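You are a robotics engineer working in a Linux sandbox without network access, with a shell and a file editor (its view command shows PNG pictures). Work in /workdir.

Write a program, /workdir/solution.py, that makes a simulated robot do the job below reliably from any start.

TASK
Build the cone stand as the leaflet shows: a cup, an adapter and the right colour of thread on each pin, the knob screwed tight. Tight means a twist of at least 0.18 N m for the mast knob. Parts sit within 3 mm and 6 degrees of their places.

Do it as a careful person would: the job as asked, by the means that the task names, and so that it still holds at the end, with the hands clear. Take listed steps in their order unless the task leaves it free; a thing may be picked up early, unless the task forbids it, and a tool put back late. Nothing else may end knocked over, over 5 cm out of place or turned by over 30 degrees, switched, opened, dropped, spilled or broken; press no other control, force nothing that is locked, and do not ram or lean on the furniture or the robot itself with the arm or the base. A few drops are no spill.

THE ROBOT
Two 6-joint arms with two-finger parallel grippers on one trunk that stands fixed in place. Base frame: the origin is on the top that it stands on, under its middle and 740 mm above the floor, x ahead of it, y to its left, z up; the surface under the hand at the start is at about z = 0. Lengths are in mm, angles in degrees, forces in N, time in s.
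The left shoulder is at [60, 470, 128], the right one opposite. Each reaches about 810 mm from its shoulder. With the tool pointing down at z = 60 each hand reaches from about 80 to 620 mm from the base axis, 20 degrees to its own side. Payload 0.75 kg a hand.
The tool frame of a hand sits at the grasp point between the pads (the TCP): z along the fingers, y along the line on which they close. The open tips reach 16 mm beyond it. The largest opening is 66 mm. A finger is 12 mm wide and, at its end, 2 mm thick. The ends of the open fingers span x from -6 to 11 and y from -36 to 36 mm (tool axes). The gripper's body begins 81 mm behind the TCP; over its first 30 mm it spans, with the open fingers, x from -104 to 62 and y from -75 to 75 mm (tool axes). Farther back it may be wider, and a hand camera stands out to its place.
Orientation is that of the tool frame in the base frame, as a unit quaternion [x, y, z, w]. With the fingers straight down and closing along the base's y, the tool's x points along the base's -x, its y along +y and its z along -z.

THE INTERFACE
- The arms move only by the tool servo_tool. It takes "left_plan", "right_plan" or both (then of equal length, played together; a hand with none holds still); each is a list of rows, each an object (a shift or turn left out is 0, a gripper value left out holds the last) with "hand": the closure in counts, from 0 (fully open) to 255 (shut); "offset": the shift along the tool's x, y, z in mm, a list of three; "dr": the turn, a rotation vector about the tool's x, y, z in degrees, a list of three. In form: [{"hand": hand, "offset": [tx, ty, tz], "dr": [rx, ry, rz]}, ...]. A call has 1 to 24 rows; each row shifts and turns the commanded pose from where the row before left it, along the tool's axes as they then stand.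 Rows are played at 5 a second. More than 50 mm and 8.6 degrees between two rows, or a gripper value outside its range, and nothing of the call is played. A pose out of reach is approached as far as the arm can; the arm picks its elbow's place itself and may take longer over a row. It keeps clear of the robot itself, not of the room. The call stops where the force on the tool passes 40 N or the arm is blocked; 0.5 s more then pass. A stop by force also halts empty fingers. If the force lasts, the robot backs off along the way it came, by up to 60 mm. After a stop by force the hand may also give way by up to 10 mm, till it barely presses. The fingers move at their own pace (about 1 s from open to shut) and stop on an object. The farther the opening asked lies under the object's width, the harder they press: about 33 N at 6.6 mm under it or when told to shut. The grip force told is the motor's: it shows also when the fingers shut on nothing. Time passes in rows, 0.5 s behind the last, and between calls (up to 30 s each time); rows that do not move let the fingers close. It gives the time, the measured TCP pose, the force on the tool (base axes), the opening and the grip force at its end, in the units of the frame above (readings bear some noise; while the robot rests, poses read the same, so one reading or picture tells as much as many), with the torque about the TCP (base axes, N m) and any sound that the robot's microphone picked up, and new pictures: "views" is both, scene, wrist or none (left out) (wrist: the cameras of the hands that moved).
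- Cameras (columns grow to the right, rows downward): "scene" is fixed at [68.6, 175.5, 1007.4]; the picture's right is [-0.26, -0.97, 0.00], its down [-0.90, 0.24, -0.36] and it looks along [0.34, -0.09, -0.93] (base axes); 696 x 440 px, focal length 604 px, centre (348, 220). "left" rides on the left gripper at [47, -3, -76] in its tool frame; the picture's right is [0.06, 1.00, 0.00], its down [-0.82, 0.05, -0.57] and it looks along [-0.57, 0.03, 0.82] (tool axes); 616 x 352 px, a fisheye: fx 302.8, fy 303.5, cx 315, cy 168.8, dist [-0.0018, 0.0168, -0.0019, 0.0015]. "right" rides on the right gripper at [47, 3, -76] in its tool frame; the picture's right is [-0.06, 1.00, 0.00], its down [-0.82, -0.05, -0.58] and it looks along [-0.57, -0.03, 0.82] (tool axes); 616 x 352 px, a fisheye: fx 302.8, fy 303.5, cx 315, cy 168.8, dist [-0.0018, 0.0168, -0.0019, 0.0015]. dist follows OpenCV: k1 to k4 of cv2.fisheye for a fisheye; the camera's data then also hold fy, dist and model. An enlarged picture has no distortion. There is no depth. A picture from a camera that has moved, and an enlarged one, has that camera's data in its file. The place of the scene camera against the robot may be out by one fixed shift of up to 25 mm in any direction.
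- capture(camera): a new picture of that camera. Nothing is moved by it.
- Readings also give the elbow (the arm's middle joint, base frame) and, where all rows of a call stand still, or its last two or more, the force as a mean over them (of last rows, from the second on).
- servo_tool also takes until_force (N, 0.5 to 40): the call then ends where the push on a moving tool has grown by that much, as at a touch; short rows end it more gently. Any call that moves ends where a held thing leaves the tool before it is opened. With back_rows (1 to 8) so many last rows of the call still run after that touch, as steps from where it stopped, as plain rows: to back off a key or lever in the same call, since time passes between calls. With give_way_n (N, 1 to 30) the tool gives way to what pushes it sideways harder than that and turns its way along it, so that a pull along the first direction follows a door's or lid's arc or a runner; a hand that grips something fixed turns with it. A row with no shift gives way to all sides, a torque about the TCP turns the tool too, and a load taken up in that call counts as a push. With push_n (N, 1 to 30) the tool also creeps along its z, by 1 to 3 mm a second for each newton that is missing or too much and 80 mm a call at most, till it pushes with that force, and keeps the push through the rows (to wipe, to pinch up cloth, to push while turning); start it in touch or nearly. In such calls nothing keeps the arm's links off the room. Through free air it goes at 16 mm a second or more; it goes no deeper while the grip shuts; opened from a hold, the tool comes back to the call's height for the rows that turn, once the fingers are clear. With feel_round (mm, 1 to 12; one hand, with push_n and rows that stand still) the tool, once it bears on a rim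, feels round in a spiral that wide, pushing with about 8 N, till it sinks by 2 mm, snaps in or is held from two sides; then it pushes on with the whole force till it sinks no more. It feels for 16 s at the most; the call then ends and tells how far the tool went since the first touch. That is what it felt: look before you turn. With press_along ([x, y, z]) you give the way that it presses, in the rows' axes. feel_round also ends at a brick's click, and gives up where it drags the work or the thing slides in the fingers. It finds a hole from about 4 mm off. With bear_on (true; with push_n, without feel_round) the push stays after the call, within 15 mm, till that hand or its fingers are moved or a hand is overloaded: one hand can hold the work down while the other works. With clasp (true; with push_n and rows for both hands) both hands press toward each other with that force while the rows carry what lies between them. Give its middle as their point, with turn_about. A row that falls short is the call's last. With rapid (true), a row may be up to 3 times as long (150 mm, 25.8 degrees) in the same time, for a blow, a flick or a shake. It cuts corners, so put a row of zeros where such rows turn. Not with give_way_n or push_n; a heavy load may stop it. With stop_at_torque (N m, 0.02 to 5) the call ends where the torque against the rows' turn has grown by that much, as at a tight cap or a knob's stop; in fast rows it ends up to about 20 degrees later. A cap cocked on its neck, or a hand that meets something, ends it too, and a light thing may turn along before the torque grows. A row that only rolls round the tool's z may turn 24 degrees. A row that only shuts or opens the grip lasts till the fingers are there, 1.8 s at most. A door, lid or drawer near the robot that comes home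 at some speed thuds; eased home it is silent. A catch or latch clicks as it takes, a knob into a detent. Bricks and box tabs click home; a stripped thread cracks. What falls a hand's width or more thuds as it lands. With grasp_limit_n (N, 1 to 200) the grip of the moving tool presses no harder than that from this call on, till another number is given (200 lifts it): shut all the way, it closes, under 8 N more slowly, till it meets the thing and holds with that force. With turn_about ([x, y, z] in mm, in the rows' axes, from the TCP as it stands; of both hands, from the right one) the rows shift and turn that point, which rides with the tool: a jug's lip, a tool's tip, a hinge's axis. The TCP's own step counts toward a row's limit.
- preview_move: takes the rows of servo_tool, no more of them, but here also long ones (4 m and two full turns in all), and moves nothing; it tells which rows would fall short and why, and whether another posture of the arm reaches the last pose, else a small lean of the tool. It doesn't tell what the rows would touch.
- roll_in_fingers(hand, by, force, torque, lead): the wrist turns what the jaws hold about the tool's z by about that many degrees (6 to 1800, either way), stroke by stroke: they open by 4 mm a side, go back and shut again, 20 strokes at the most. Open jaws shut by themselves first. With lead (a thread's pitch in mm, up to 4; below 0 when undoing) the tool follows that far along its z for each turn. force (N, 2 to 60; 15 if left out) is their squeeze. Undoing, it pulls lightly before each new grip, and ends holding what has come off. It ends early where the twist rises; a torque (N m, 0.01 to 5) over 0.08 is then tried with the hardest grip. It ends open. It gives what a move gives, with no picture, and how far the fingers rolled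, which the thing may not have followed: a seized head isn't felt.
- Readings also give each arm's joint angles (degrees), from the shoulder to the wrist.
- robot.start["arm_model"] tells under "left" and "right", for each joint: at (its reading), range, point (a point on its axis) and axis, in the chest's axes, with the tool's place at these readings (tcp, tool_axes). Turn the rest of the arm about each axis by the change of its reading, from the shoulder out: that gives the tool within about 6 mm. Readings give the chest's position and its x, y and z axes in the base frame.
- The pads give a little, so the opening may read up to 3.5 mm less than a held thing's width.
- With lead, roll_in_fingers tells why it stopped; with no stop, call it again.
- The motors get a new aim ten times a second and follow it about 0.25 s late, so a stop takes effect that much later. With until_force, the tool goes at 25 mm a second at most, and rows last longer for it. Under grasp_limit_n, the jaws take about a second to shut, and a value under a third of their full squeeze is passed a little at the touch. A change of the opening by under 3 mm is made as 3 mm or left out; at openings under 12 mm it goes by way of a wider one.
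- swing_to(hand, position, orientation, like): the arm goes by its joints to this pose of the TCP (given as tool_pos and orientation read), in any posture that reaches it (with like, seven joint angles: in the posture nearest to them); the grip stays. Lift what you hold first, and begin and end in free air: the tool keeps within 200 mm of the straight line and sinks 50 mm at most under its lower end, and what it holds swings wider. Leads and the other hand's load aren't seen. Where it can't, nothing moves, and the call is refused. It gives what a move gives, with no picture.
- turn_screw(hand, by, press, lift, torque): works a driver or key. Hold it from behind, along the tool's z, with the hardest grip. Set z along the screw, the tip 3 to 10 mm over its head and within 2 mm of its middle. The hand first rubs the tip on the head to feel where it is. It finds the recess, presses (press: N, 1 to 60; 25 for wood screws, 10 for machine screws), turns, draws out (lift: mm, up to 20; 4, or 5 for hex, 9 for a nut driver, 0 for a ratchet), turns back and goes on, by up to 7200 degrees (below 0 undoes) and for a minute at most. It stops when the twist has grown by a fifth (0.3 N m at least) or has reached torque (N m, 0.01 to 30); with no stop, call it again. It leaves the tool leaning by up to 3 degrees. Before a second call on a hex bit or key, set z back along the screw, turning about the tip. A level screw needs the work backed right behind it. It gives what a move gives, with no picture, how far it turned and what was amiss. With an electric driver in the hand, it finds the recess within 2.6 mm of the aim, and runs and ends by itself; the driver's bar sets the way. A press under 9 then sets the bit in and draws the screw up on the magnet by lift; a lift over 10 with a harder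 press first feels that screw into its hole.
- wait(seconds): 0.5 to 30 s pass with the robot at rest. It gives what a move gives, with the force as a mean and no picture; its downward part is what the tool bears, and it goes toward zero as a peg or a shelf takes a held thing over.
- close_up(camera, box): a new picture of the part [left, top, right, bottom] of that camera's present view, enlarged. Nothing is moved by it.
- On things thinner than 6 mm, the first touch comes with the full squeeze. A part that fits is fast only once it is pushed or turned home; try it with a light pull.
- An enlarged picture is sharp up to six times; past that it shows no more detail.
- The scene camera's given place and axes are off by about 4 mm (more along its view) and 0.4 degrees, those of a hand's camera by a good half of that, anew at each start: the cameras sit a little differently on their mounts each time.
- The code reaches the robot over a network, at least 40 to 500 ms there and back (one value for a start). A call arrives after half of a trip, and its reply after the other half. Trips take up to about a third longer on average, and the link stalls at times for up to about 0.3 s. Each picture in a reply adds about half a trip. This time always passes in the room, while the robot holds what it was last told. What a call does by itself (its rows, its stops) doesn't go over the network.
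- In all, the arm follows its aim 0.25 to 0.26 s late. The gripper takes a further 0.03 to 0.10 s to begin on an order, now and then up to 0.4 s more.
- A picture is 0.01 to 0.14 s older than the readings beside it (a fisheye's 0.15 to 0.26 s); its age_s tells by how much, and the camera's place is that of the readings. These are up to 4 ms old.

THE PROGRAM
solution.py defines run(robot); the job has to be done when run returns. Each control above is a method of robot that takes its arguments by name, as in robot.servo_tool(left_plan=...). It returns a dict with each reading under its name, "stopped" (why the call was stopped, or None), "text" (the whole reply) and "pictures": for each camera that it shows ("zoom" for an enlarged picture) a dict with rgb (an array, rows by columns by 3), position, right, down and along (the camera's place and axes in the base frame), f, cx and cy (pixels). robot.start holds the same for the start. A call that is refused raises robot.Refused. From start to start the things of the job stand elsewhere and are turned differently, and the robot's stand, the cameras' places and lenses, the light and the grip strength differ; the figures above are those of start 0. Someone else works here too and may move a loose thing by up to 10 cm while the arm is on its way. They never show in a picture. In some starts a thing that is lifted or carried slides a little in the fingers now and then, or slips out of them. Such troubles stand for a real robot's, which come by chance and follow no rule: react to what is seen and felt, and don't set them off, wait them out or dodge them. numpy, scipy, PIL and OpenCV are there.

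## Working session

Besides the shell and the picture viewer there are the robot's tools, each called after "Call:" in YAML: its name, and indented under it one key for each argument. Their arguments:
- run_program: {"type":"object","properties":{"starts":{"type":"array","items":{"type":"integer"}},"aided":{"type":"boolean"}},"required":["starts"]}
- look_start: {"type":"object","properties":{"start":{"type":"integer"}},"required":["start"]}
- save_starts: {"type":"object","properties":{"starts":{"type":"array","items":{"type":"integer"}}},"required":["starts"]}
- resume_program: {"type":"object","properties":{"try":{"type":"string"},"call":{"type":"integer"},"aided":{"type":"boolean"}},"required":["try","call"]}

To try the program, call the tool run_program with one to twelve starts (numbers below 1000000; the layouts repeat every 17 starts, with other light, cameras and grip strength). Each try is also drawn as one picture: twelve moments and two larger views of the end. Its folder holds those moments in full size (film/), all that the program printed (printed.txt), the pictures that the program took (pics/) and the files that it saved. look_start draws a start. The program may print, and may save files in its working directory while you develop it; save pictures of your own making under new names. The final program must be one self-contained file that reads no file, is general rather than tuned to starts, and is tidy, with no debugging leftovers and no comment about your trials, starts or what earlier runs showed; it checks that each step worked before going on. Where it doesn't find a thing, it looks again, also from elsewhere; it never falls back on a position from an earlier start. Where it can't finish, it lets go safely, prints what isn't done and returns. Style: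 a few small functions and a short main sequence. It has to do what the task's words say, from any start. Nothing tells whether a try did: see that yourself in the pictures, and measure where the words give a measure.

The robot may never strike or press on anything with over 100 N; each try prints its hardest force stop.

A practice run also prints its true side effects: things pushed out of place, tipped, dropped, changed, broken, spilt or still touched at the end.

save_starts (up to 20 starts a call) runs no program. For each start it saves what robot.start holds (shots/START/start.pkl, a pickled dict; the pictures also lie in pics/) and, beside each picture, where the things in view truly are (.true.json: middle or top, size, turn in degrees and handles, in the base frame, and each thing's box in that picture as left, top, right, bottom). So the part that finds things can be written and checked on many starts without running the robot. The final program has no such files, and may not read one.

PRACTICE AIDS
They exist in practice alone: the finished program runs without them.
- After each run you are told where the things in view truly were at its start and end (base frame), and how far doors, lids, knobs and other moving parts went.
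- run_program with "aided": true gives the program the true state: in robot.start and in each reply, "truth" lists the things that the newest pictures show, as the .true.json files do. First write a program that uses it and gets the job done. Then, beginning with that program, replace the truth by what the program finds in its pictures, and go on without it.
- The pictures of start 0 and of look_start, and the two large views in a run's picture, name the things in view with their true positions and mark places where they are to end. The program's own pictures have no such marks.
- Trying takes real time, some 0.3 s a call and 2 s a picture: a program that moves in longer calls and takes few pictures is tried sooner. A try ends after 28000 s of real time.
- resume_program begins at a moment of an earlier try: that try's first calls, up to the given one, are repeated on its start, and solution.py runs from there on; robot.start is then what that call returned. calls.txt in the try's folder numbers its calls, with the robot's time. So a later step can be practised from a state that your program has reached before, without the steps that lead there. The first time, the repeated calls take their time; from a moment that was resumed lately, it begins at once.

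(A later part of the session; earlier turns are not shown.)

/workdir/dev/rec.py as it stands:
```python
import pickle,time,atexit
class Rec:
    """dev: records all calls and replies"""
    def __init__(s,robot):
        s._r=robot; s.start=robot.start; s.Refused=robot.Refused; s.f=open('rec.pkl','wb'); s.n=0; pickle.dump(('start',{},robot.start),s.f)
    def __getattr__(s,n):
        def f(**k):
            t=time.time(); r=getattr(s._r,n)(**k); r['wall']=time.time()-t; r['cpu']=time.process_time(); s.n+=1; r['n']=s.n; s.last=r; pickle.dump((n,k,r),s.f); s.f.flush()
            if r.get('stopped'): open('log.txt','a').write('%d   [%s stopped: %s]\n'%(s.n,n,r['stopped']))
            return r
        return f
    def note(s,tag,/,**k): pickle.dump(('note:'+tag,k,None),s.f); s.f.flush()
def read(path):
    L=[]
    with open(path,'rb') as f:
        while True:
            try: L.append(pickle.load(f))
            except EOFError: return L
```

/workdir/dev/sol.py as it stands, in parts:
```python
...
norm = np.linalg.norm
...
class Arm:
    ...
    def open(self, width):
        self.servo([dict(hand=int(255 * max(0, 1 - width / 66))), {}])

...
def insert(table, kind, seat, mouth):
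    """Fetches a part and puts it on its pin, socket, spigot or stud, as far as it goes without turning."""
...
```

Call:
run_program:
  starts: [153,154,155,156,157,158,159,160,161,162,163,164]

```text
start 153: the program ran to its end; ended at 1277 s after 719 calls; force stops 0; side effects: none; picture: runs/035_start153/film.png
truly, at the start (base frame, mm): cone stand base middle [377.0, 150.0, 42.0], turned -90.0 degrees; spool cup middle [487.0, 355.0, 14.0], turned 90.0 degrees; cone adapter middle [322.0, 360.0, 26.0], turned 90.0 degrees; red embroidery cone middle [495.0, -225.0, 17.0], turned 168.0 degrees; spool cup middle [405.0, 355.0, 14.0], turned 90.0 degrees; cone adapter middle [254.0, 360.0, 26.0], turned 90.0 degrees; yellow embroidery cone middle [434.0, -40.0, 41.0], turned -78.0 degrees; spool cup middle [487.0, 435.0, 14.0], turned 90.0 degrees; cone adapter middle [322.0, 430.0, 26.0], turned 90.0 degrees; green embroidery cone middle [369.0, -119.0, 41.0], turned -89.0 degrees; spool cup middle [405.0, 435.0, 14.0], turned 90.0 degrees; cone adapter middle [254.0, 430.0, 26.0], turned 90.0 degrees; blue embroidery cone middle [367.0, -55.0, 41.0], turned 90.0 degrees; square mast middle [267.0, 146.0, 24.0], turned 127.0 degrees; thread guide bar middle [487.0, 150.0, 23.0], turned -90.0 degrees; mast knob middle [297.0, -79.0, 16.0], turned 25.0 degrees
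truly, at the end (base frame, mm): cone stand base middle [377.0, 150.0, 42.0], turned -90.0 degrees; spool cup middle [378.0, 202.0, 27.0], turned -165.0 degrees; cone adapter middle [377.0, 264.0, 42.0], turned 125.0 degrees; red embroidery cone middle [377.0, 263.0, 57.0], turned -106.0 degrees; spool cup middle [377.0, 263.0, 27.0], turned 1.0 degrees; cone adapter middle [378.0, 201.0, 42.0], turned 90.0 degrees; yellow embroidery cone middle [379.0, 201.0, 57.0], turned -78.0 degrees; spool cup middle [378.0, 36.0, 27.0], turned -45.0 degrees; cone adapter middle [377.0, 36.0, 42.0], turned 99.0 degrees; green embroidery cone middle [378.0, 97.0, 57.0], turned -46.0 degrees; spool cup middle [378.0, 98.0, 27.0], turned 45.0 degrees; cone adapter middle [378.0, 97.0, 42.0], turned 112.0 degrees; blue embroidery cone middle [378.0, 35.0, 57.0], turned 88.0 degrees; square mast middle [377.0, 150.0, 115.0], turned -1.0 degrees; thread guide bar middle [377.0, 150.0, 195.0], turned -88.0 degrees; mast knob middle [377.0, 150.0, 208.0], turned -169.0 degrees

start 154: the program ran to its end; ended at 1428 s after 706 calls; force stops 0; side effects: none; picture: runs/035_start154/film.png
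truly, at the start (base frame, mm): cone stand base middle [377.0, 150.0, 42.0], turned -90.0 degrees; spool cup middle [487.0, 355.0, 14.0], turned 90.0 degrees; cone adapter middle [322.0, 360.0, 26.0], turned 90.0 degrees; red embroidery cone middle [589.0, -136.0, 17.0], turned 97.0 degrees; spool cup middle [405.0, 355.0, 14.0], turned 90.0 degrees; cone adapter middle [254.0, 360.0, 26.0], turned 90.0 degrees; yellow embroidery cone middle [438.0, -68.0, 41.0], turned -166.0 degrees; spool cup middle [487.0, 435.0, 14.0], turned 90.0 degrees; cone adapter middle [322.0, 430.0, 26.0], turned 90.0 degrees; green embroidery cone middle [367.0, -133.0, 41.0], turned 90.0 degrees; spool cup middle [405.0, 435.0, 14.0], turned 90.0 degrees; cone adapter middle [254.0, 430.0, 26.0], turned 90.0 degrees; blue embroidery cone middle [367.0, -55.0, 41.0], turned 90.0 degrees; square mast middle [267.0, 146.0, 24.0], turned 126.0 degrees; thread guide bar middle [487.0, 150.0, 23.0], turned -90.0 degrees; mast knob middle [296.0, -104.0, 16.0], turned -129.0 degrees
truly, at the end (base frame, mm): cone stand base middle [377.0, 150.0, 42.0], turned -90.0 degrees; spool cup middle [377.0, 202.0, 27.0], turned -165.0 degrees; cone adapter middle [377.0, 264.0, 42.0], turned 119.0 degrees; red embroidery cone middle [377.0, 264.0, 57.0], turned 140.0 degrees; spool cup middle [377.0, 264.0, 27.0], turned 29.0 degrees; cone adapter middle [378.0, 202.0, 42.0], turned 91.0 degrees; yellow embroidery cone middle [379.0, 202.0, 57.0], turned -153.0 degrees; spool cup middle [377.0, 99.0, 27.0], turned 38.0 degrees; cone adapter middle [377.0, 36.0, 42.0], turned 100.0 degrees; green embroidery cone middle [377.0, 97.0, 57.0], turned 92.0 degrees; spool cup middle [377.0, 36.0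, 27.0], turned 120.0 degrees; cone adapter middle [377.0, 98.0, 42.0], turned 115.0 degrees; blue embroidery cone middle [377.0, 36.0, 57.0], turned 89.0 degrees; square mast middle [377.0, 150.0, 115.0], turned -1.0 degrees; thread guide bar middle [377.0, 150.0, 195.0], turned -91.0 degrees; mast knob middle [377.0, 150.0, 208.0], turned 40.0 degrees

start 155: the program ran to its end; ended at 1388 s after 685 calls; force stops 0; side effects: none; picture: runs/035_start155/film.png
truly, at the start (base frame, mm): cone stand base middle [377.0, 150.0, 42.0], turned -90.0 degrees; spool cup middle [487.0, 355.0, 14.0], turned 90.0 degrees; cone adapter middle [322.0, 360.0, 26.0], turned 90.0 degrees; red embroidery cone middle [595.0, -131.0, 17.0], turned 68.0 degrees; spool cup middle [405.0, 355.0, 14.0], turned 90.0 degrees; cone adapter middle [254.0, 360.0, 26.0], turned 90.0 degrees; yellow embroidery cone middle [458.0, -30.0, 41.0], turned -56.0 degrees; spool cup middle [487.0, 435.0, 14.0], turned 90.0 degrees; cone adapter middle [322.0, 430.0, 26.0], turned 90.0 degrees; green embroidery cone middle [367.0, -133.0, 41.0], turned 90.0 degrees; spool cup middle [405.0, 435.0, 14.0], turned 90.0 degrees; cone adapter middle [254.0, 430.0, 26.0], turned 90.0 degrees; blue embroidery cone middle [367.0, -55.0, 41.0], turned 90.0 degrees; square mast middle [267.0, 146.0, 24.0], turned 129.0 degrees; thread guide bar middle [487.0, 150.0, 23.0], turned -90.0 degrees; mast knob middle [268.0, -92.0, 16.0], turned 67.0 degrees
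truly, at the end (base frame, mm): cone stand base middle [377.0, 150.0, 42.0], turned -90.0 degrees; spool cup middle [378.0, 202.0, 27.0], turned 0.0 degrees; cone adapter middle [378.0, 202.0, 42.0], turned 89.0 degrees; red embroidery cone middle [379.0, 263.0, 57.0], turned -122.0 degrees; spool cup middle [377.0, 264.0, 27.0], turned 165.0 degrees; cone adapter middle [378.0, 264.0, 42.0], turned 82.0 degrees; yellow embroidery cone middle [379.0, 202.0, 57.0], turned -59.0 degrees; spool cup middle [378.0, 97.0, 27.0], turned -30.0 degrees; cone adapter middle [378.0, 98.0, 42.0], turned 111.0 degrees; green embroidery cone middle [379.0, 98.0, 57.0], turned 93.0 degrees; spool cup middle [378.0, 36.0, 27.0], turned -45.0 degrees; cone adapter middle [377.0, 36.0, 42.0], turned 28.0 degrees; blue embroidery cone middle [377.0, 35.0, 57.0], turned 93.0 degrees; square mast middle [377.0, 150.0, 115.0], turned -1.0 degrees; thread guide bar middle [378.0, 150.0, 195.0], turned -90.0 degrees; mast knob middle [377.0, 150.0, 208.0], turned -87.0 degrees

start 156: the program ran to its end; ended at 1229 s after 683 calls; force stops 0; side effects: none; picture: runs/035_start156/film.png
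truly, at the start (base frame, mm): cone stand base middle [377.0, 150.0, 42.0], turned -90.0 degrees; spool cup middle [487.0, 355.0, 14.0], turned 90.0 degrees; cone adapter middle [337.0, 328.0, 26.0], turned 69.0 degrees; red embroidery cone middle [470.0, -137.0, 41.0], turned 106.0 degrees; spool cup middle [405.0, 355.0, 14.0], turned 90.0 degrees; cone adapter middle [254.0, 360.0, 26.0], turned 90.0 degrees; yellow embroidery cone middle [494.0, -50.0, 41.0], turned -152.0 degrees; spool cup middle [487.0, 435.0, 14.0], turned 90.0 degrees; cone adapter middle [322.0, 430.0, 26.0], turned 90.0 degrees; green embroidery cone middle [374.0, -120.0, 41.0], turned -105.0 degrees; spool cup middle [405.0, 435.0, 14.0], turned 90.0 degrees; cone adapter middle [254.0, 430.0, 26.0], turned 90.0 degrees; blue embroidery cone middle [367.0, -55.0, 41.0], turned 90.0 degrees; square mast middle [267.0, 146.0, 24.0], turned 134.0 degrees; thread guide bar middle [487.0, 150.0, 23.0], turned -90.0 degrees; mast knob middle [213.0, 39.0, 16.0], turned 179.0 degrees
truly, at the end (base frame, mm): cone stand base middle [377.0, 150.0, 42.0], turned -90.0 degrees; spool cup middle [377.0, 202.0, 27.0], turned 0.0 degrees; cone adapter middle [377.0, 264.0, 42.0], turned 98.0 degrees; red embroidery cone middle [378.0, 264.0, 57.0], turned 162.0 degrees; spool cup middle [377.0, 264.0, 27.0], turned 30.0 degrees; cone adapter middle [378.0, 202.0, 42.0], turned 73.0 degrees; yellow embroidery cone middle [378.0, 202.0, 57.0], turned -120.0 degrees; spool cup middle [377.0, 98.0, 27.0], turned -30.0 degrees; cone adapter middle [377.0, 36.0, 42.0], turned -35.0 degrees; green embroidery cone middle [376.0, 97.0, 57.0], turned -90.0 degrees; spool cup middle [377.0, 36.0, 27.0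], turned -45.0 degrees; cone adapter middle [377.0, 98.0, 42.0], turned 106.0 degrees; blue embroidery cone middle [378.0, 35.0, 57.0], turned 90.0 degrees; square mast middle [377.0, 150.0, 115.0], turned -1.0 degrees; thread guide bar middle [377.0, 150.0, 195.0], turned -89.0 degrees; mast knob middle [377.0, 150.0, 208.0], turned 128.0 degrees

start 157: the program ran to its end; ended at 1461 s after 654 calls; force stops 0; side effects: none; picture: runs/035_start157/film.png
truly, at the start (base frame, mm): cone stand base middle [377.0, 150.0, 42.0], turned -90.0 degrees; spool cup middle [487.0, 355.0, 14.0], turned 90.0 degrees; cone adapter middle [322.0, 360.0, 26.0], turned 90.0 degrees; red embroidery cone middle [436.0, -228.0, 17.0], turned 16.0 degrees; spool cup middle [405.0, 355.0, 14.0], turned 90.0 degrees; cone adapter middle [254.0, 360.0, 26.0], turned 90.0 degrees; yellow embroidery cone middle [480.0, -60.0, 41.0], turned 161.0 degrees; spool cup middle [487.0, 435.0, 14.0], turned 90.0 degrees; cone adapter middle [322.0, 430.0, 26.0], turned 90.0 degrees; green embroidery cone middle [363.0, -142.0, 41.0], turned 20.0 degrees; spool cup middle [405.0, 435.0, 14.0], turned 90.0 degrees; cone adapter middle [260.0, 443.0, 26.0], turned -134.0 degrees; blue embroidery cone middle [367.0, -55.0, 41.0], turned 90.0 degrees; square mast middle [267.0, 146.0, 24.0], turned 128.0 degrees; thread guide bar middle [487.0, 150.0, 23.0], turned -90.0 degrees; mast knob middle [213.0, -100.0, 16.0], turned 87.0 degrees
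truly, at the end (base frame, mm): cone stand base middle [377.0, 150.0, 42.0], turned -90.0 degrees; spool cup middle [378.0, 201.0, 27.0], turned 44.0 degrees; cone adapter middle [378.0, 201.0, 42.0], turned 109.0 degrees; red embroidery cone middle [377.0, 264.0, 57.0], turned 18.0 degrees; spool cup middle [378.0, 264.0, 27.0], turned 29.0 degrees; cone adapter middle [377.0, 264.0, 42.0], turned 117.0 degrees; yellow embroidery cone middle [378.0, 201.0, 57.0], turned -168.0 degrees; spool cup middle [377.0, 36.0, 27.0], turned -45.0 degrees; cone adapter middle [377.0, 35.0, 42.0], turned 122.0 degrees; green embroidery cone middle [378.0, 97.0, 57.0], turned 22.0 degrees; spool cup middle [378.0, 98.0, 27.0], turned -30.0 degrees; cone adapter middle [378.0, 98.0, 42.0], turned -89.0 degrees; blue embroidery cone middle [378.0, 35.0, 57.0], turned 99.0 degrees; square mast middle [377.0, 150.0, 115.0], turned -2.0 degrees; thread guide bar middle [377.0, 150.0, 195.0], turned -89.0 degrees; mast knob middle [377.0, 150.0, 208.0], turned -86.0 degrees

start 158: the program ran to its end; ended at 1266 s after 679 calls; force stops 0; side effects: none; picture: runs/035_start158/film.png
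truly, at the start (base frame, mm): cone stand base middle [377.0, 150.0, 42.0], turned -90.0 degrees; spool cup middle [487.0, 355.0, 14.0], turned 90.0 degrees; cone adapter middle [322.0, 360.0, 26.0], turned 90.0 degrees; red embroidery cone middle [594.0, -142.0, 17.0], turned -86.0 degrees; spool cup middle [405.0, 355.0, 14.0], turned 90.0 degrees; cone adapter middle [254.0, 360.0, 26.0], turned 90.0 degrees; yellow embroidery cone middle [457.0, -55.0, 41.0], turned 90.0 degrees; spool cup middle [487.0, 435.0, 14.0], turned 90.0 degrees; cone adapter middle [322.0, 430.0, 26.0], turned 90.0 degrees; green embroidery cone middle [388.0, -254.0, 33.0], turned -53.0 degrees; spool cup middle [405.0, 435.0, 14.0], turned 90.0 degrees; cone adapter middle [254.0, 430.0, 26.0], turned 90.0 degrees; blue embroidery cone middle [367.0, -55.0, 41.0], turned 90.0 degrees; square mast middle [267.0, 146.0, 24.0], turned 134.0 degrees; thread guide bar middle [487.0, 150.0, 23.0], turned -90.0 degrees; mast knob middle [244.0, -64.0, 16.0], turned -122.0 degrees
truly, at the end (base frame, mm): cone stand base middle [377.0, 150.0, 42.0], turned -90.0 degrees; spool cup middle [378.0, 202.0, 27.0], turned -164.0 degrees; cone adapter middle [377.0, 264.0, 42.0], turned 104.0 degrees; red embroidery cone middle [378.0, 263.0, 57.0], turned -40.0 degrees; spool cup middle [377.0, 263.0, 27.0], turned 31.0 degrees; cone adapter middle [378.0, 202.0, 42.0], turned 86.0 degrees; yellow embroidery cone middle [379.0, 202.0, 57.0], turned 108.0 degrees; spool cup middle [378.0, 98.0, 27.0], turned -44.0 degrees; cone adapter middle [377.0, 99.0, 42.0], turned -45.0 degrees; green embroidery cone middle [378.0, 98.0, 57.0], turned -9.0 degrees; spool cup middle [378.0, 36.0,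 27.0], turned -44.0 degrees; cone adapter middle [378.0, 36.0, 42.0], turned 119.0 degrees; blue embroidery cone middle [378.0, 36.0, 57.0], turned 91.0 degrees; square mast middle [377.0, 150.0, 115.0], turned -2.0 degrees; thread guide bar middle [377.0, 150.0, 195.0], turned -90.0 degrees; mast knob middle [377.0, 150.0, 208.0], turned 163.0 degrees

start 159: the program ran to its end; ended at 1202 s after 627 calls; force stops 0; side effects: none; picture: runs/035_start159/film.png
truly, at the start (base frame, mm): cone stand base middle [376.0, 137.0, 42.0], turned 79.0 degrees; spool cup middle [487.0, 355.0, 14.0], turned 90.0 degrees; cone adapter middle [322.0, 360.0, 26.0], turned 90.0 degrees; red embroidery cone middle [504.0, -99.0, 41.0], turned -168.0 degrees; spool cup middle [405.0, 355.0, 14.0], turned 90.0 degrees; cone adapter middle [254.0, 360.0, 26.0], turned 90.0 degrees; yellow embroidery cone middle [499.0, -29.0, 41.0], turned -48.0 degrees; spool cup middle [487.0, 435.0, 14.0], turned 90.0 degrees; cone adapter middle [322.0, 430.0, 26.0], turned 90.0 degrees; green embroidery cone middle [351.0, -120.0, 41.0], turned 110.0 degrees; spool cup middle [405.0, 435.0, 14.0], turned 90.0 degrees; cone adapter middle [254.0, 430.0, 26.0], turned 90.0 degrees; blue embroidery cone middle [367.0, -55.0, 41.0], turned 90.0 degrees; square mast middle [267.0, 146.0, 24.0], turned 123.0 degrees; thread guide bar middle [487.0, 150.0, 23.0], turned -90.0 degrees; mast knob middle [235.0, -22.0, 16.0], turned 41.0 degrees
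truly, at the end (base frame, mm): cone stand base middle [376.0, 137.0, 42.0], turned 79.0 degrees; spool cup middle [398.0, 249.0, 27.0], turned -177.0 degrees; cone adapter middle [386.0, 188.0, 42.0], turned 93.0 degrees; red embroidery cone middle [353.0, 25.0, 57.0], turned -150.0 degrees; spool cup middle [354.0, 25.0, 27.0], turned -26.0 degrees; cone adapter middle [399.0, 248.0, 42.0], turned 82.0 degrees; yellow embroidery cone middle [367.0, 85.0, 57.0], turned -60.0 degrees; spool cup middle [386.0, 188.0, 27.0], turned -178.0 degrees; cone adapter middle [354.0, 26.0, 42.0], turned 99.0 degrees; green embroidery cone middle [385.0, 188.0, 57.0], turned 177.0 degrees; spool cup middle [366.0, 86.0, 27.0], turned -41.0 degrees; cone adapter middle [366.0, 86.0, 42.0], turned 99.0 degrees; blue embroidery cone middle [399.0, 248.0, 57.0], turned 108.0 degrees; square mast middle [376.0, 137.0, 115.0], turned -13.0 degrees; thread guide bar middle [376.0, 137.0, 195.0], turned -100.0 degrees; mast knob middle [376.0, 137.0, 208.0], turned -39.0 degrees

start 160: the program ran to its end; ended at 1219 s after 657 calls; force stops 0; side effects: none; picture: runs/035_start160/film.png
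truly, at the start (base frame, mm): cone stand base middle [377.0, 150.0, 42.0], turned -90.0 degrees; spool cup middle [487.0, 355.0, 14.0], turned 90.0 degrees; cone adapter middle [322.0, 360.0, 26.0], turned 90.0 degrees; red embroidery cone middle [582.0, -193.0, 17.0], turned -121.0 degrees; spool cup middle [405.0, 355.0, 14.0], turned 90.0 degrees; cone adapter middle [254.0, 360.0, 26.0], turned 90.0 degrees; yellow embroidery cone middle [434.0, -52.0, 41.0], turned -118.0 degrees; spool cup middle [487.0, 435.0, 14.0], turned 90.0 degrees; cone adapter middle [322.0, 430.0, 26.0], turned 90.0 degrees; green embroidery cone middle [367.0, -133.0, 41.0], turned 90.0 degrees; spool cup middle [405.0, 435.0, 14.0], turned 90.0 degrees; cone adapter middle [254.0, 430.0, 26.0], turned 90.0 degrees; blue embroidery cone middle [367.0, -55.0, 41.0], turned 90.0 degrees; square mast middle [267.0, 146.0, 24.0], turned 126.0 degrees; thread guide bar middle [487.0, 150.0, 23.0], turned -90.0 degrees; mast knob middle [263.0, 0.0, 16.0], turned -140.0 degrees
truly, at the end (base frame, mm): cone stand base middle [377.0, 150.0, 42.0], turned -90.0 degrees; spool cup middle [377.0, 202.0, 27.0], turned -166.0 degrees; cone adapter middle [377.0, 263.0, 42.0], turned 99.0 degrees; red embroidery cone middle [378.0, 262.0, 57.0], turned 105.0 degrees; spool cup middle [377.0, 264.0, 27.0], turned 150.0 degrees; cone adapter middle [378.0, 202.0, 42.0], turned 91.0 degrees; yellow embroidery cone middle [379.0, 202.0, 57.0], turned -43.0 degrees; spool cup middle [378.0, 36.0, 27.0], turned 105.0 degrees; cone adapter middle [377.0, 35.0, 42.0], turned 100.0 degrees; green embroidery cone middle [378.0, 97.0, 57.0], turned 111.0 degrees; spool cup middle [377.0, 98.0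, 27.0], turned 55.0 degrees; cone adapter middle [377.0, 98.0, 42.0], turned 44.0 degrees; blue embroidery cone middle [376.0, 35.0, 57.0], turned 92.0 degrees; square mast middle [377.0, 150.0, 115.0], turned -1.0 degrees; thread guide bar middle [377.0, 150.0, 195.0], turned -90.0 degrees; mast knob middle [377.0, 150.0, 208.0], turned -172.0 degrees

start 161: the program ran to its end; ended at 1171 s after 626 calls; force stops 0; side effects: none; picture: runs/035_start161/film.png
truly, at the start (base frame, mm): cone stand base middle [377.0, 150.0, 42.0], turned -90.0 degrees; spool cup middle [487.0, 355.0, 14.0], turned 90.0 degrees; cone adapter middle [322.0, 360.0, 26.0], turned 90.0 degrees; red embroidery cone middle [480.0, -120.0, 41.0], turned 147.0 degrees; spool cup middle [405.0, 355.0, 14.0], turned 90.0 degrees; cone adapter middle [254.0, 360.0, 26.0], turned 90.0 degrees; yellow embroidery cone middle [457.0, -55.0, 41.0], turned 90.0 degrees; spool cup middle [487.0, 435.0, 14.0], turned 90.0 degrees; cone adapter middle [322.0, 430.0, 26.0], turned 90.0 degrees; green embroidery cone middle [371.0, -119.0, 41.0], turned 170.0 degrees; spool cup middle [405.0, 435.0, 14.0], turned 90.0 degrees; cone adapter middle [254.0, 430.0, 26.0], turned 90.0 degrees; blue embroidery cone middle [367.0, -55.0, 41.0], turned 90.0 degrees; square mast middle [267.0, 146.0, 24.0], turned 133.0 degrees; thread guide bar middle [487.0, 150.0, 23.0], turned -90.0 degrees; mast knob middle [279.0, -15.0, 16.0], turned 162.0 degrees
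truly, at the end (base frame, mm): cone stand base middle [377.0, 150.0, 42.0], turned -90.0 degrees; spool cup middle [377.0, 202.0, 27.0], turned -166.0 degrees; cone adapter middle [377.0, 264.0, 42.0], turned 131.0 degrees; red embroidery cone middle [377.0, 264.0, 57.0], turned -77.0 degrees; spool cup middle [377.0, 264.0, 27.0], turned 0.0 degrees; cone adapter middle [377.0, 36.0, 42.0], turned 39.0 degrees; yellow embroidery cone middle [378.0, 202.0, 57.0], turned 152.0 degrees; spool cup middle [377.0, 98.0, 27.0], turned 135.0 degrees; cone adapter middle [377.0, 202.0, 42.0], turned -24.0 degrees; green embroidery cone middle [377.0, 98.0, 57.0], turned -161.0 degrees; spool cup middle [377.0, 37.0, 27.0], turned 120.0 degrees; cone adapter middle [377.0, 98.0, 42.0], turned 114.0 degrees; blue embroidery cone middle [377.0, 36.0, 57.0], turned 88.0 degrees; square mast middle [377.0, 150.0, 115.0], turned -2.0 degrees; thread guide bar middle [377.0, 150.0, 195.0], turned -89.0 degrees; mast knob middle [377.0, 150.0, 208.0], turned 67.0 degrees

start 162: the program ran to its end; ended at 1408 s after 680 calls; force stops 0; side effects: none; picture: runs/035_start162/film.png
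truly, at the start (base frame, mm): cone stand base middle [377.0, 150.0, 42.0], turned -90.0 degrees; spool cup middle [487.0, 355.0, 14.0], turned 90.0 degrees; cone adapter middle [322.0, 360.0, 26.0], turned 90.0 degrees; red embroidery cone middle [486.0, -115.0, 41.0], turned 118.0 degrees; spool cup middle [405.0, 355.0, 14.0], turned 90.0 degrees; cone adapter middle [254.0, 360.0, 26.0], turned 90.0 degrees; yellow embroidery cone middle [457.0, -55.0, 41.0], turned 90.0 degrees; spool cup middle [487.0, 435.0, 14.0], turned 90.0 degrees; cone adapter middle [322.0, 430.0, 26.0], turned 90.0 degrees; green embroidery cone middle [379.0, -234.0, 17.0], turned -3.0 degrees; spool cup middle [405.0, 435.0, 14.0], turned 90.0 degrees; cone adapter middle [254.0, 430.0, 26.0], turned 90.0 degrees; blue embroidery cone middle [367.0, -55.0, 41.0], turned 90.0 degrees; square mast middle [267.0, 146.0, 24.0], turned 138.0 degrees; thread guide bar middle [487.0, 150.0, 23.0], turned -90.0 degrees; mast knob middle [243.0, -38.0, 16.0], turned -167.0 degrees
truly, at the end (base frame, mm): cone stand base middle [377.0, 150.0, 42.0], turned -90.0 degrees; spool cup middle [377.0, 203.0, 27.0], turned -166.0 degrees; cone adapter middle [377.0, 264.0, 42.0], turned 120.0 degrees; red embroidery cone middle [377.0, 264.0, 57.0], turned 178.0 degrees; spool cup middle [377.0, 264.0, 27.0], turned 15.0 degrees; cone adapter middle [377.0, 202.0, 42.0], turned 71.0 degrees; yellow embroidery cone middle [378.0, 202.0, 57.0], turned 132.0 degrees; spool cup middle [377.0, 98.0, 27.0], turned 134.0 degrees; cone adapter middle [378.0, 98.0, 42.0], turned 115.0 degrees; green embroidery cone middle [378.0, 98.0, 57.0], turned 77.0 degrees; spool cup middle [377.0, 36.0, 27.0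], turned 119.0 degrees; cone adapter middle [377.0, 36.0, 42.0], turned 100.0 degrees; blue embroidery cone middle [378.0, 37.0, 57.0], turned 87.0 degrees; square mast middle [377.0, 150.0, 115.0], turned -2.0 degrees; thread guide bar middle [377.0, 150.0, 195.0], turned -90.0 degrees; mast knob middle [377.0, 150.0, 208.0], turned 129.0 degrees

start 163: the program ran to its end; ended at 1192 s after 637 calls; force stops 0; side effects: none; picture: runs/035_start163/film.png
truly, at the start (base frame, mm): cone stand base middle [397.0, 154.0, 42.0], turned 80.0 degrees; cone adapter middle [322.0, 360.0, 26.0], turned 90.0 degrees; red embroidery cone middle [590.0, -107.0, 17.0], turned -109.0 degrees; spool cup middle [405.0, 355.0, 14.0], turned 90.0 degrees; cone adapter middle [254.0, 360.0, 26.0], turned 90.0 degrees; yellow embroidery cone middle [457.0, -55.0, 41.0], turned 90.0 degrees; spool cup middle [487.0, 435.0, 14.0], turned 90.0 degrees; cone adapter middle [322.0, 430.0, 26.0], turned 90.0 degrees; green embroidery cone middle [376.0, -126.0, 41.0], turned 123.0 degrees; spool cup middle [405.0, 435.0, 14.0], turned 90.0 degrees; cone adapter middle [254.0, 430.0, 26.0], turned 90.0 degrees; blue embroidery cone middle [367.0, -55.0, 41.0], turned 90.0 degrees; square mast middle [267.0, 146.0, 24.0], turned 167.0 degrees; thread guide bar middle [487.0, 150.0, 23.0], turned -90.0 degrees; mast knob middle [281.0, 5.0, 16.0], turned 30.0 degrees; cone stand parts board middle [372.0, 150.0, 9.0], turned -90.0 degrees
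truly, at the end (base frame, mm): cone stand base middle [397.0, 154.0, 42.0], turned 80.0 degrees; spool cup middle [388.0, 103.0, 27.0], turned -9.0 degrees; cone adapter middle [377.0, 42.0, 42.0], turned 85.0 degrees; red embroidery cone middle [377.0, 42.0, 57.0], turned -23.0 degrees; spool cup middle [377.0, 42.0, 27.0], turned 140.0 degrees; cone adapter middle [406.0, 205.0, 42.0], turned 79.0 degrees; yellow embroidery cone middle [388.0, 103.0, 57.0], turned 63.0 degrees; spool cup middle [417.0, 266.0, 27.0], turned -40.0 degrees; cone adapter middle [388.0, 103.0, 42.0], turned 106.0 degrees; green embroidery cone middle [407.0, 204.0, 57.0], turned 169.0 degrees; spool cup middle [406.0, 206.0, 27.0], turned 126.0 degrees; cone adapter middle [417.0, 266.0, 42.0], turned 128.0 degrees; blue embroidery cone middle [418.0, 265.0, 57.0], turned 123.0 degrees; square mast middle [397.0, 154.0, 115.0], turned -12.0 degrees; thread guide bar middle [397.0, 154.0, 195.0], turned -102.0 degrees; mast knob middle [397.0, 154.0, 208.0], turned -64.0 degrees

start 164: the program ran to its end; ended at 1290 s after 702 calls; force stops 0; side effects: none; picture: runs/035_start164/film.png
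truly, at the start (base frame, mm): cone stand base middle [377.0, 150.0, 42.0], turned -90.0 degrees; spool cup middle [487.0, 355.0, 14.0], turned 90.0 degrees; cone adapter middle [322.0, 360.0, 26.0], turned 90.0 degrees; red embroidery cone middle [477.0, -138.0, 41.0], turned 21.0 degrees; spool cup middle [405.0, 355.0, 14.0], turned 90.0 degrees; cone adapter middle [254.0, 360.0, 26.0], turned 90.0 degrees; yellow embroidery cone middle [506.0, -28.0, 41.0], turned -151.0 degrees; spool cup middle [487.0, 435.0, 14.0], turned 90.0 degrees; cone adapter middle [322.0, 430.0, 26.0], turned 90.0 degrees; green embroidery cone middle [358.0, -192.0, 37.0], turned 36.0 degrees; spool cup middle [405.0, 435.0, 14.0], turned 90.0 degrees; cone adapter middle [254.0, 430.0, 26.0], turned 90.0 degrees; blue embroidery cone middle [367.0, -55.0, 41.0], turned 90.0 degrees; square mast middle [267.0, 146.0, 24.0], turned 139.0 degrees; thread guide bar middle [487.0, 150.0, 23.0], turned -90.0 degrees; mast knob middle [243.0, 7.0, 16.0], turned -33.0 degrees
truly, at the end (base frame, mm): cone stand base middle [377.0, 150.0, 42.0], turned -90.0 degrees; spool cup middle [377.0, 202.0, 27.0], turned -163.0 degrees; cone adapter middle [377.0, 202.0, 42.0], turned 107.0 degrees; red embroidery cone middle [378.0, 263.0, 57.0], turned 144.0 degrees; spool cup middle [377.0, 264.0, 27.0], turned 46.0 degrees; cone adapter middle [377.0, 264.0, 42.0], turned 82.0 degrees; yellow embroidery cone middle [378.0, 201.0, 57.0], turned -121.0 degrees; spool cup middle [377.0, 36.0, 27.0], turned 122.0 degrees; cone adapter middle [377.0, 36.0, 42.0], turned 99.0 degrees; green embroidery cone middle [377.0, 97.0, 57.0], turned 82.0 degrees; spool cup middle [377.0, 98.0, 27.0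], turned 122.0 degrees; cone adapter middle [377.0, 98.0, 42.0], turned 108.0 degrees; blue embroidery cone middle [378.0, 35.0, 57.0], turned 80.0 degrees; square mast middle [377.0, 150.0, 115.0], turned -2.0 degrees; thread guide bar middle [377.0, 150.0, 195.0], turned -91.0 degrees; mast knob middle [377.0, 150.0, 208.0], turned -106.0 degrees
```

```bash
cd /workdir/dev; cat > t56.py <<'E'
from off import *
import glob,re
M={}
for r in sorted(glob.glob('/workdir/runs/%s_*/log.txt'%sys.argv[1])):
    s=open(r).read()
    for k,v in re.findall(r'seated\? kind=(.*?) miss=\[(.*?)\]',s): M.setdefault(k,[]).append([float(x) for x in v.split()])
    print(r.split('/')[-2],'trim',s.count('trimmed'),'tight',re.findall(r'tightened most=(\S+)',s),'fric',re.findall(r'friction=(\S+)',s),'strokes',s.count(' stroke '),re.findall(r'head (.*)',s)[-1:],[t[:46] for t in re.findall(r'(\d+ TROUBLE .*)',s.replace('what=','').replace('a move was stopped: stopped in ',''))])
for k,v in M.items():
    v=np.array(v); print(k,len(v),'mean',v.mean(0),'max xy %.1f'%norm(v[:,:2],axis=1).max(),'max tilt %.1f'%norm(v[:,3:5],axis=1).max(),'z',v[:,2].min(),v[:,2].max())
E
python t56.py 035; python - <<'E'
import sys; sys.path.insert(0,'/workdir/dev')
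from rec import read
import glob,numpy as np
for r in sorted(glob.glob('/workdir/runs/035_*/rec.pkl')):
    L=read(r); print(r.split('/')[-2],[(x['n'],x['heard']) for n,k,x in L if x and x.get('heard')], 'maxF %.0f'%max(np.linalg.norm(x[s+'_contact_force']) for n,k,x in L if x and 'left_contact_force' in x for s in('left','right')), 'cpu %.0f'%[x['cpu'] for n,k,x in L if x and 'cpu' in x][-1]); del L
E
```

```text
035_start153 trim 18 tight ['0.28'] fric ['0.04'] strokes 6 ['score=0.65 lift=-0.00 skew=2.23'] ['115 TROUBLE the cup is not where it was']
035_start154 trim 18 tight ['0.27'] fric ['0.05'] strokes 6 ['score=0.60 lift=-0.05 skew=-0.54'] ['117 TROUBLE the fingers did not get the cup']
035_start155 trim 15 tight ['0.27'] fric ['0.04'] strokes 6 ['score=0.68 lift=-0.15 skew=-0.25'] []
035_start156 trim 15 tight ['0.27'] fric ['0.05'] strokes 6 ['score=0.65 lift=-0.19 skew=1.35'] []
035_start157 trim 15 tight ['0.28'] fric ['0.04'] strokes 6 ['score=0.73 lift=-0.11 skew=0.78'] ['89 TROUBLE the fingers did not get the cup']
035_start158 trim 16 tight ['0.27'] fric ['0.05'] strokes 6 ['score=0.75 lift=-0.10 skew=0.02'] []
035_start159 trim 15 tight ['0.27'] fric ['0.06'] strokes 6 ['score=0.70 lift=-0.11 skew=1.10'] ['124 TROUBLE the fingers did not get the cup']
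035_start160 trim 15 tight ['0.26'] fric ['0.06'] strokes 6 ['score=0.66 lift=-0.10 skew=0.43'] ['113 TROUBLE the fingers did not get the cup', '305 TROUBLE a part did not stay where it was p']
035_start161 trim 17 tight ['0.27'] fric ['0.05'] strokes 6 ['score=0.71 lift=-0.18 skew=0.74'] ['162 TROUBLE the adapter is not where it was']
035_start162 trim 16 tight ['0.28'] fric ['0.04'] strokes 6 ['score=0.61 lift=-0.11 skew=0.26'] ['312 TROUBLE row 7 (left hand): the held thing ']
035_start163 trim 15 tight ['0.27'] fric ['0.06'] strokes 6 ['score=0.66 lift=-0.15 skew=-1.43'] []
035_start164 trim 17 tight ['0.28'] fric ['0.06'] strokes 6 ['score=0.72 lift=-0.11 skew=-0.58'] []
cup 48 mean [ 0.22 -0.05 -0.13 -0.11 -0.09  0.  ] max xy 0.9 max tilt 0.6 z -0.61 0.37
adapter 48 mean [ 0.12  0.05  0.26 -0.14 -0.21  0.01] max xy 1.0 max tilt 0.4 z -0.3 0.66
red cone 12 mean [ 0.34 -0.35  0.75 -0.05 -0.14  0.2 ] max xy 2.0 max tilt 0.4 z 0.1 1.07
yellow cone 12 mean [ 0.93 -0.37  0.84 -0.14 -0.27  0.18] max xy 1.7 max tilt 0.7 z 0.34 1.41
green cone 12 mean [ 0.46 -0.47  0.52 -0.05 -0.12 -0.17] max xy 1.9 max tilt 0.4 z -0.26 0.93
blue cone 12 mean [ 0.52 -0.51  0.57 -0.08 -0.12 -0.44] max xy 1.4 max tilt 0.3 z 0.09 0.9
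mast 12 mean [-0.41 -0.24  0.46 -0.05  0.28 -0.09] max xy 1.9 max tilt 1.2 z -0.67 1.92
bar 12 mean [-0.04 -0.05  0.44  0.21  0.01 -0.19] max xy 1.3 max tilt 0.8 z -0.1 1.15
knob 12 mean [-0.41 -0.42  4.74 -0.39 -0.33 -0.02] max xy 2.4 max tilt 2.6 z 2.88 5.68
035_start153 [] maxF 5 cpu 56
035_start154 [] maxF 6 cpu 59
035_start155 [] maxF 7 cpu 57
035_start156 [] maxF 6 cpu 52
035_start157 [] maxF 6 cpu 53
035_start158 [] maxF 7 cpu 70
035_start159 [] maxF 7 cpu 53
035_start160 [] maxF 7 cpu 54
035_start161 [] maxF 7 cpu 54
035_start162 [] maxF 6 cpu 53
035_start163 [] maxF 7 cpu 65
035_start164 [] maxF 10 cpu 53
```

View /workdir/runs/035_start155/film.png

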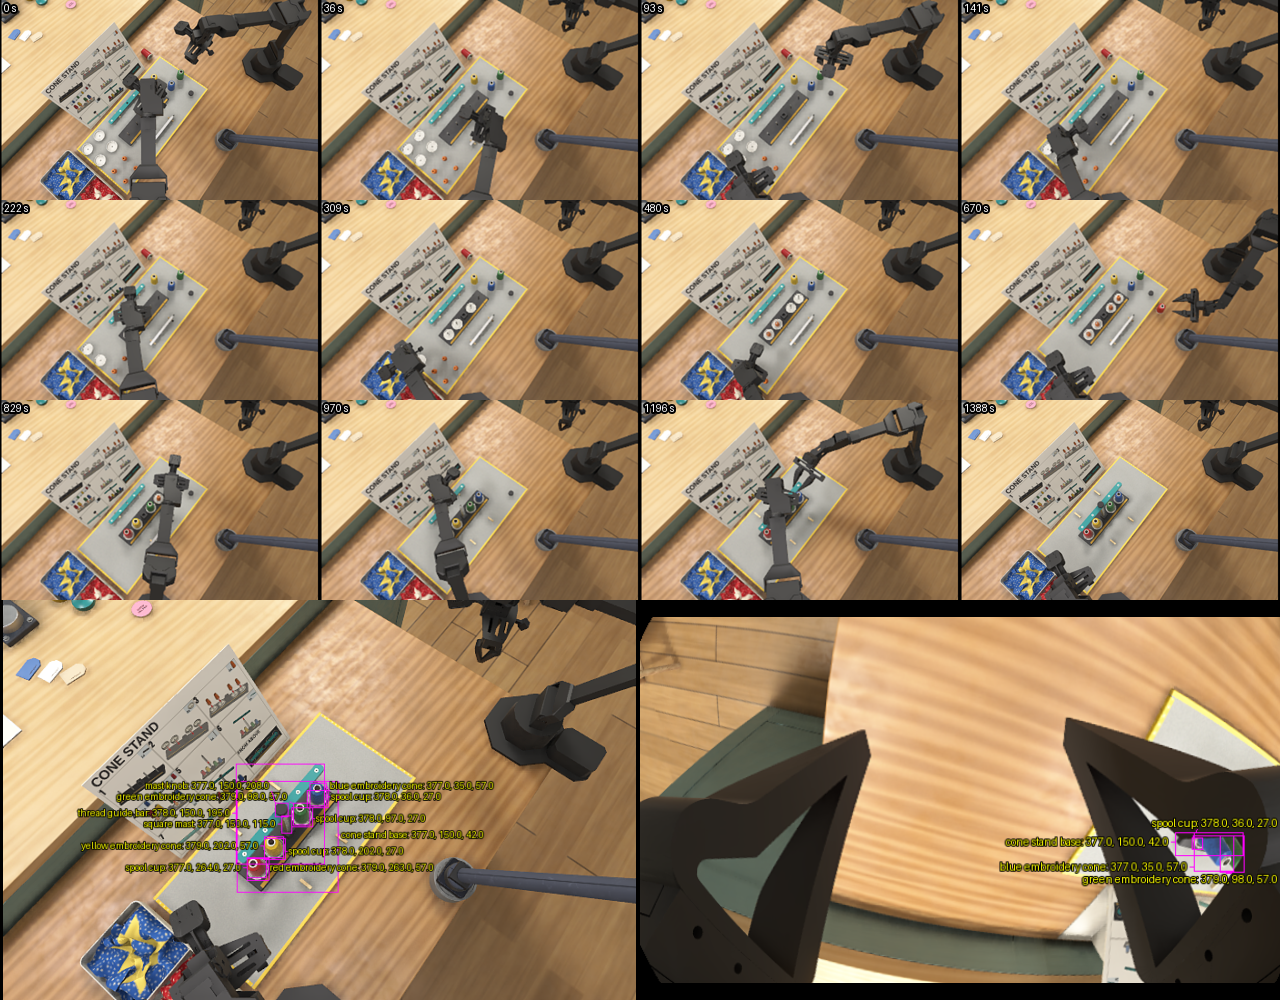

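```bash
cd /workdir/dev; for s in 154 157 159 160; do grep -B4 -A8 "did not get the cup" ../runs/035_start$s/log.txt | grep -v "detect" | cut -c1-200; echo; done; grep -B6 -A25 "did not stay" ../runs/035_start160/log.txt | grep -v "fit detect" | cut -c1-200
```

```text
107 snap fitted=2
107 plan kind=cup side=left cost=10.78 grasp=[ -0.   0.  18.   0. 180.   0.] start=[479.89 431.7    8.42   0.73   0.42 -90.  ] end=[367.74  95.55  21.     0.    -0.   -45.37]
111   fit sight cup score=0.88 tries=2 moved=[-0.01  0.68 -0.33 -0.47  0.12  0.  ]
117 shut miss=[ 0.46 -0.65  0.38 -0.25  0.03 -0.15] width=0.00 force=26.00
117 TROUBLE what=the fingers did not get the cup
132   fit adopt cup score=0.90 tries=2 moved=[-0.26 -0.06 -0.1   0.01  0.92 -0.  ]
132 refound kind=cup middle=[442.58 362.64  13.37] z=[-0.02  0.    1.  ]
132 plan kind=cup side=left cost=11.29 grasp=[ -0.   0.  18.   0. 180.   0.] start=[442.69 362.63   7.87  -0.12  -1.22   0.01] end=[367.74  95.55  21.     0.    -0.   -45.37]
136   fit sight cup score=0.89 tries=2 moved=[-0.13  0.28  0.17  0.14  0.89  0.  ]
140 shut miss=[ 1.27 -0.11  0.16 -0.01 -0.17  0.11] width=50.50 force=8.20
144   fit gauge cup score=0.80 tries=10 moved=[-0.75  0.39  0.79 -0.54 -0.82  0.03]
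145   fit aim base score=0.86 tries=2 moved=[ 0.14  0.16  0.   -0.   -0.    0.02]

81 snap fitted=1
81 plan kind=cup side=left cost=12.14 grasp=[ -0.   0.  18.   0. 180.   0.] start=[479.11 348.86   8.     0.23  -1.21  45.  ] end=[366.9  197.21  21.     0.     0.   -45.71]
85   fit sight cup score=0.89 tries=2 moved=[-0.36 -0.04  0.3  -0.62  0.69 -0.  ]
89 shut miss=[-0.14 -0.15 -0.09 -0.11 -0.25  0.  ] width=0.60 force=0.00
89 TROUBLE what=the fingers did not get the cup
104   fit adopt cup score=0.91 tries=2 moved=[0.02 0.28 0.47 0.19 0.86 0.  ]
104 refound kind=cup middle=[424.53 331.46  13.34] z=[-0.02  0.    1.  ]
104 plan kind=cup side=left cost=11.79 grasp=[ -0.   0.  18.   0. 180.   0.] start=[424.65 331.44   7.84  -0.24  -1.28  -0.02] end=[366.9  197.21  21.     0.     0.   -45.71]
108   fit sight cup score=0.90 tries=2 moved=[-0.29  0.21  0.41  0.21  1.01  0.  ]
112 shut miss=[-0.25 -0.46 -0.35  0.02  0.   -0.09] width=50.40 force=8.30
116   fit gauge cup score=0.78 tries=10 moved=[-0.93 -0.24  0.12 -0.03 -0.12  0.  ]
117   fit aim base score=0.88 tries=2 moved=[-0.08  0.01  0.    0.   -0.    0.  ]

109 snap fitted=2
109 plan kind=cup side=left cost=11.20 grasp=[ -0.   0.  18.   0. 180.   0.] start=[484.65 434.34   8.29   0.58  -1.26  74.99] end=[383.03 186.7   21.     0.     0.   -56.19]
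114   fit sight cup score=0.91 tries=2 moved=[-0.31  1.2  -0.73 -0.89  0.77  0.01]
124 shut miss=[-0.32  0.33  1.6   0.12 -0.14  0.12] width=3.70 force=10.90
124 TROUBLE what=the fingers did not get the cup
139   fit adopt cup score=0.90 tries=2 moved=[ 1.06  0.34 -0.12  0.61  0.68  0.  ]
139 refound kind=cup middle=[506.18 420.85  13.43] z=[-0.01  0.01  1.  ]
139 plan kind=cup side=left cost=12.34 grasp=[ -0.   0.  18.   0. 180.   0.] start=[506.24 420.81   7.93   0.15  -0.88 -90.  ] end=[383.03 186.7   21.     0.     0.   -56.19]
143   fit sight cup score=0.90 tries=2 moved=[ 1.52  0.36 -0.71  0.67  0.67  0.  ]
147 shut miss=[-0.26 -0.17 -0.28 -0.08  0.05  0.09] width=50.30 force=7.80
151   fit gauge cup score=0.80 tries=10 moved=[-0.44  0.22  0.04 -0.08 -0.04  0.  ]
152   fit aim base score=0.85 tries=2 moved=[ 0.44 -0.27 -0.   -0.    0.   -0.05]

104 snap fitted=2
104 plan kind=cup side=left cost=11.34 grasp=[ -0.   0.  18.   0. 180.   0.] start=[407.26 434.76   8.03   0.34  -0.63  75.  ] end=[379.34  97.91  21.     0.    -0.   -45.05]
109   fit sight cup score=0.88 tries=2 moved=[-0.09  0.51 -0.1  -0.21  0.06 -0.  ]
113 shut miss=[ 1.1   0.2  -1.2  -0.1  -0.21  0.17] width=0.00 force=11.00
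113 TROUBLE what=the fingers did not get the cup
128   fit adopt cup score=0.93 tries=2 moved=[ 0.37  0.36 -0.04  0.09  0.56 -0.  ]
128 refound kind=cup middle=[357.93 396.35  13.67] z=[-0.01  0.    1.  ]
128 plan kind=cup side=left cost=10.94 grasp=[ -0.   0.  18.   0. 180.   0.] start=[358.01 396.34   8.17  -0.12  -0.85  -0.01] end=[379.34  97.91  21.     0.    -0.   -45.05]
132   fit sight cup score=0.89 tries=2 moved=[ 0.49  0.42 -0.12  0.17  0.61  0.  ]
136 shut miss=[ 0.3  -0.07 -0.75 -0.13 -0.06  0.32] width=49.40 force=9.90
140   fit gauge cup score=0.68 tries=10 moved=[-0.22  0.    0.18  0.1  -1.27  0.  ]
141   fit aim base score=0.91 tries=2 moved=[ 0.03 -0.04 -0.    0.    0.    0.02]

283 snap fitted=8
283 plan kind=red cone side=right cost=69.35 grasp=[-12.22   0.    44.45   0.   110.     0.  ] start=[ 554.89 -176.58   22.7    47.26   84.36    0.43] end=[179.85  -0.     6.01 -26.61   0.   178.02]
289   fit sight red cone score=0.68 tries=10 moved=[ 2.62 -2.99 -0.52 -0.59 -0.34 -0.42]
294 shut miss=[ 0.04  0.26  1.98 -0.12 -0.11  0.06] width=34.10 force=11.90
299   fit gauge red cone score=0.84 tries=2 moved=[-0.57 -0.66  0.75  0.23 -3.07  0.21]
305   fit sight red cone score=0.45 tries=10 moved=[-1.27 -0.   -0.98  0.31 -0.19 -0.21]
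305 TROUBLE what=a part did not stay where it was put
316 detect kind=red cone place=[179.    3.   36.7] score=0.95 middle=[180.59  -0.59  33.47] z=[-0.  0.  1.] clear=-0.30
319   fit adopt red cone score=0.91 tries=2 moved=[-0.51  1.18  0.44  0.18  0.1   1.31]
319 refound kind=red cone middle=[180.59  -0.59  33.47] z=[-0.  0.  1.]
319 plan kind=red cone side=left cost=0.01 grasp=[ -0.   0.  50.   0. 180.   0.] start=[180.64  -0.7   -0.23  -0.11  -0.19 -73.91] end=[379.78 263.91  24.     0.     0.   -30.03]
323   fit sight red cone score=0.91 tries=2 moved=[ 0.19  0.38  0.45  0.05  0.06 -0.35]
327 shut miss=[ 0.52 -0.61 -1.   -0.13 -0.1  -0.09] width=34.80 force=14.20
331   fit gauge red cone score=0.87 tries=2 moved=[-0.03  0.06  0.14  0.09  0.06  0.21]
332   fit aim base score=0.93 tries=2 moved=[-0.23 -0.22  0.    0.   -0.    0.  ]
334 trimmed at=[ 1.01  0.46 56.21] steps=[0.12 0.11]
335 dipped at=[-0.43 -0.53 -5.42] force=[-1.2  1.4  0.1]
336 lowered level=38 at=[ 0.43  0.46 35.76] force=[ 0.3 -1.1 -0.3]
337 lowered level=-1 at=[ 0.93 -0.89  0.65] force=[ 0.4 -1.2  3. ]
341   fit seated red cone score=0.91 tries=2 moved=[ 0.27 -1.5   0.99 -0.07 -0.15  0.61]
341 seated? kind=red cone miss=[ 0.27 -1.5   0.99 -0.07 -0.15  0.61]
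341 snap fitted=9
341 plan kind=yellow cone side=left cost=3.85 grasp=[ -5.     0.    48.66   0.   150.     0.  ] start=[436.34 -52.32   8.44   0.13   0.13 -89.48] end=[379.52 201.69  24.     0.    -0.   -15.03]
345   fit sight yellow cone score=0.90 tries=2 moved=[ 0.11  0.7   0.15 -0.52 -0.04 -0.92]
349 shut miss=[ 0.22 -0.34  0.4   0.09 -0.07 -0.09] width=34.80 force=13.30
354   fit gauge yellow cone score=0.83 tries=2 moved=[ 1.26  0.14 -0.13  0.02  0.49 -0.16]
355   fit aim base score=0.95 tries=2 moved=[-0.03  0.03 -0.   -0.    0.    0.06]
364 trimmed at=[ 0.45 -0.13 55.54] steps=[0.05 0.  ]
365 dipped at=[-1.98  1.03 -7.38] force=[-0.9 -0.9 -0.2]
366 lowered level=38 at=[ 1.6  -1.25 39.12] force=[ 1.6 -1.4  0.1]
367 lowered level=-1 at=[0.27 0.68 0.28] force=[0.1 0.6 0.4]
371   fit seated yellow cone score=0.89 tries=2 moved=[ 1.4   0.02  0.56 -0.11 -0.42  0.22]
```

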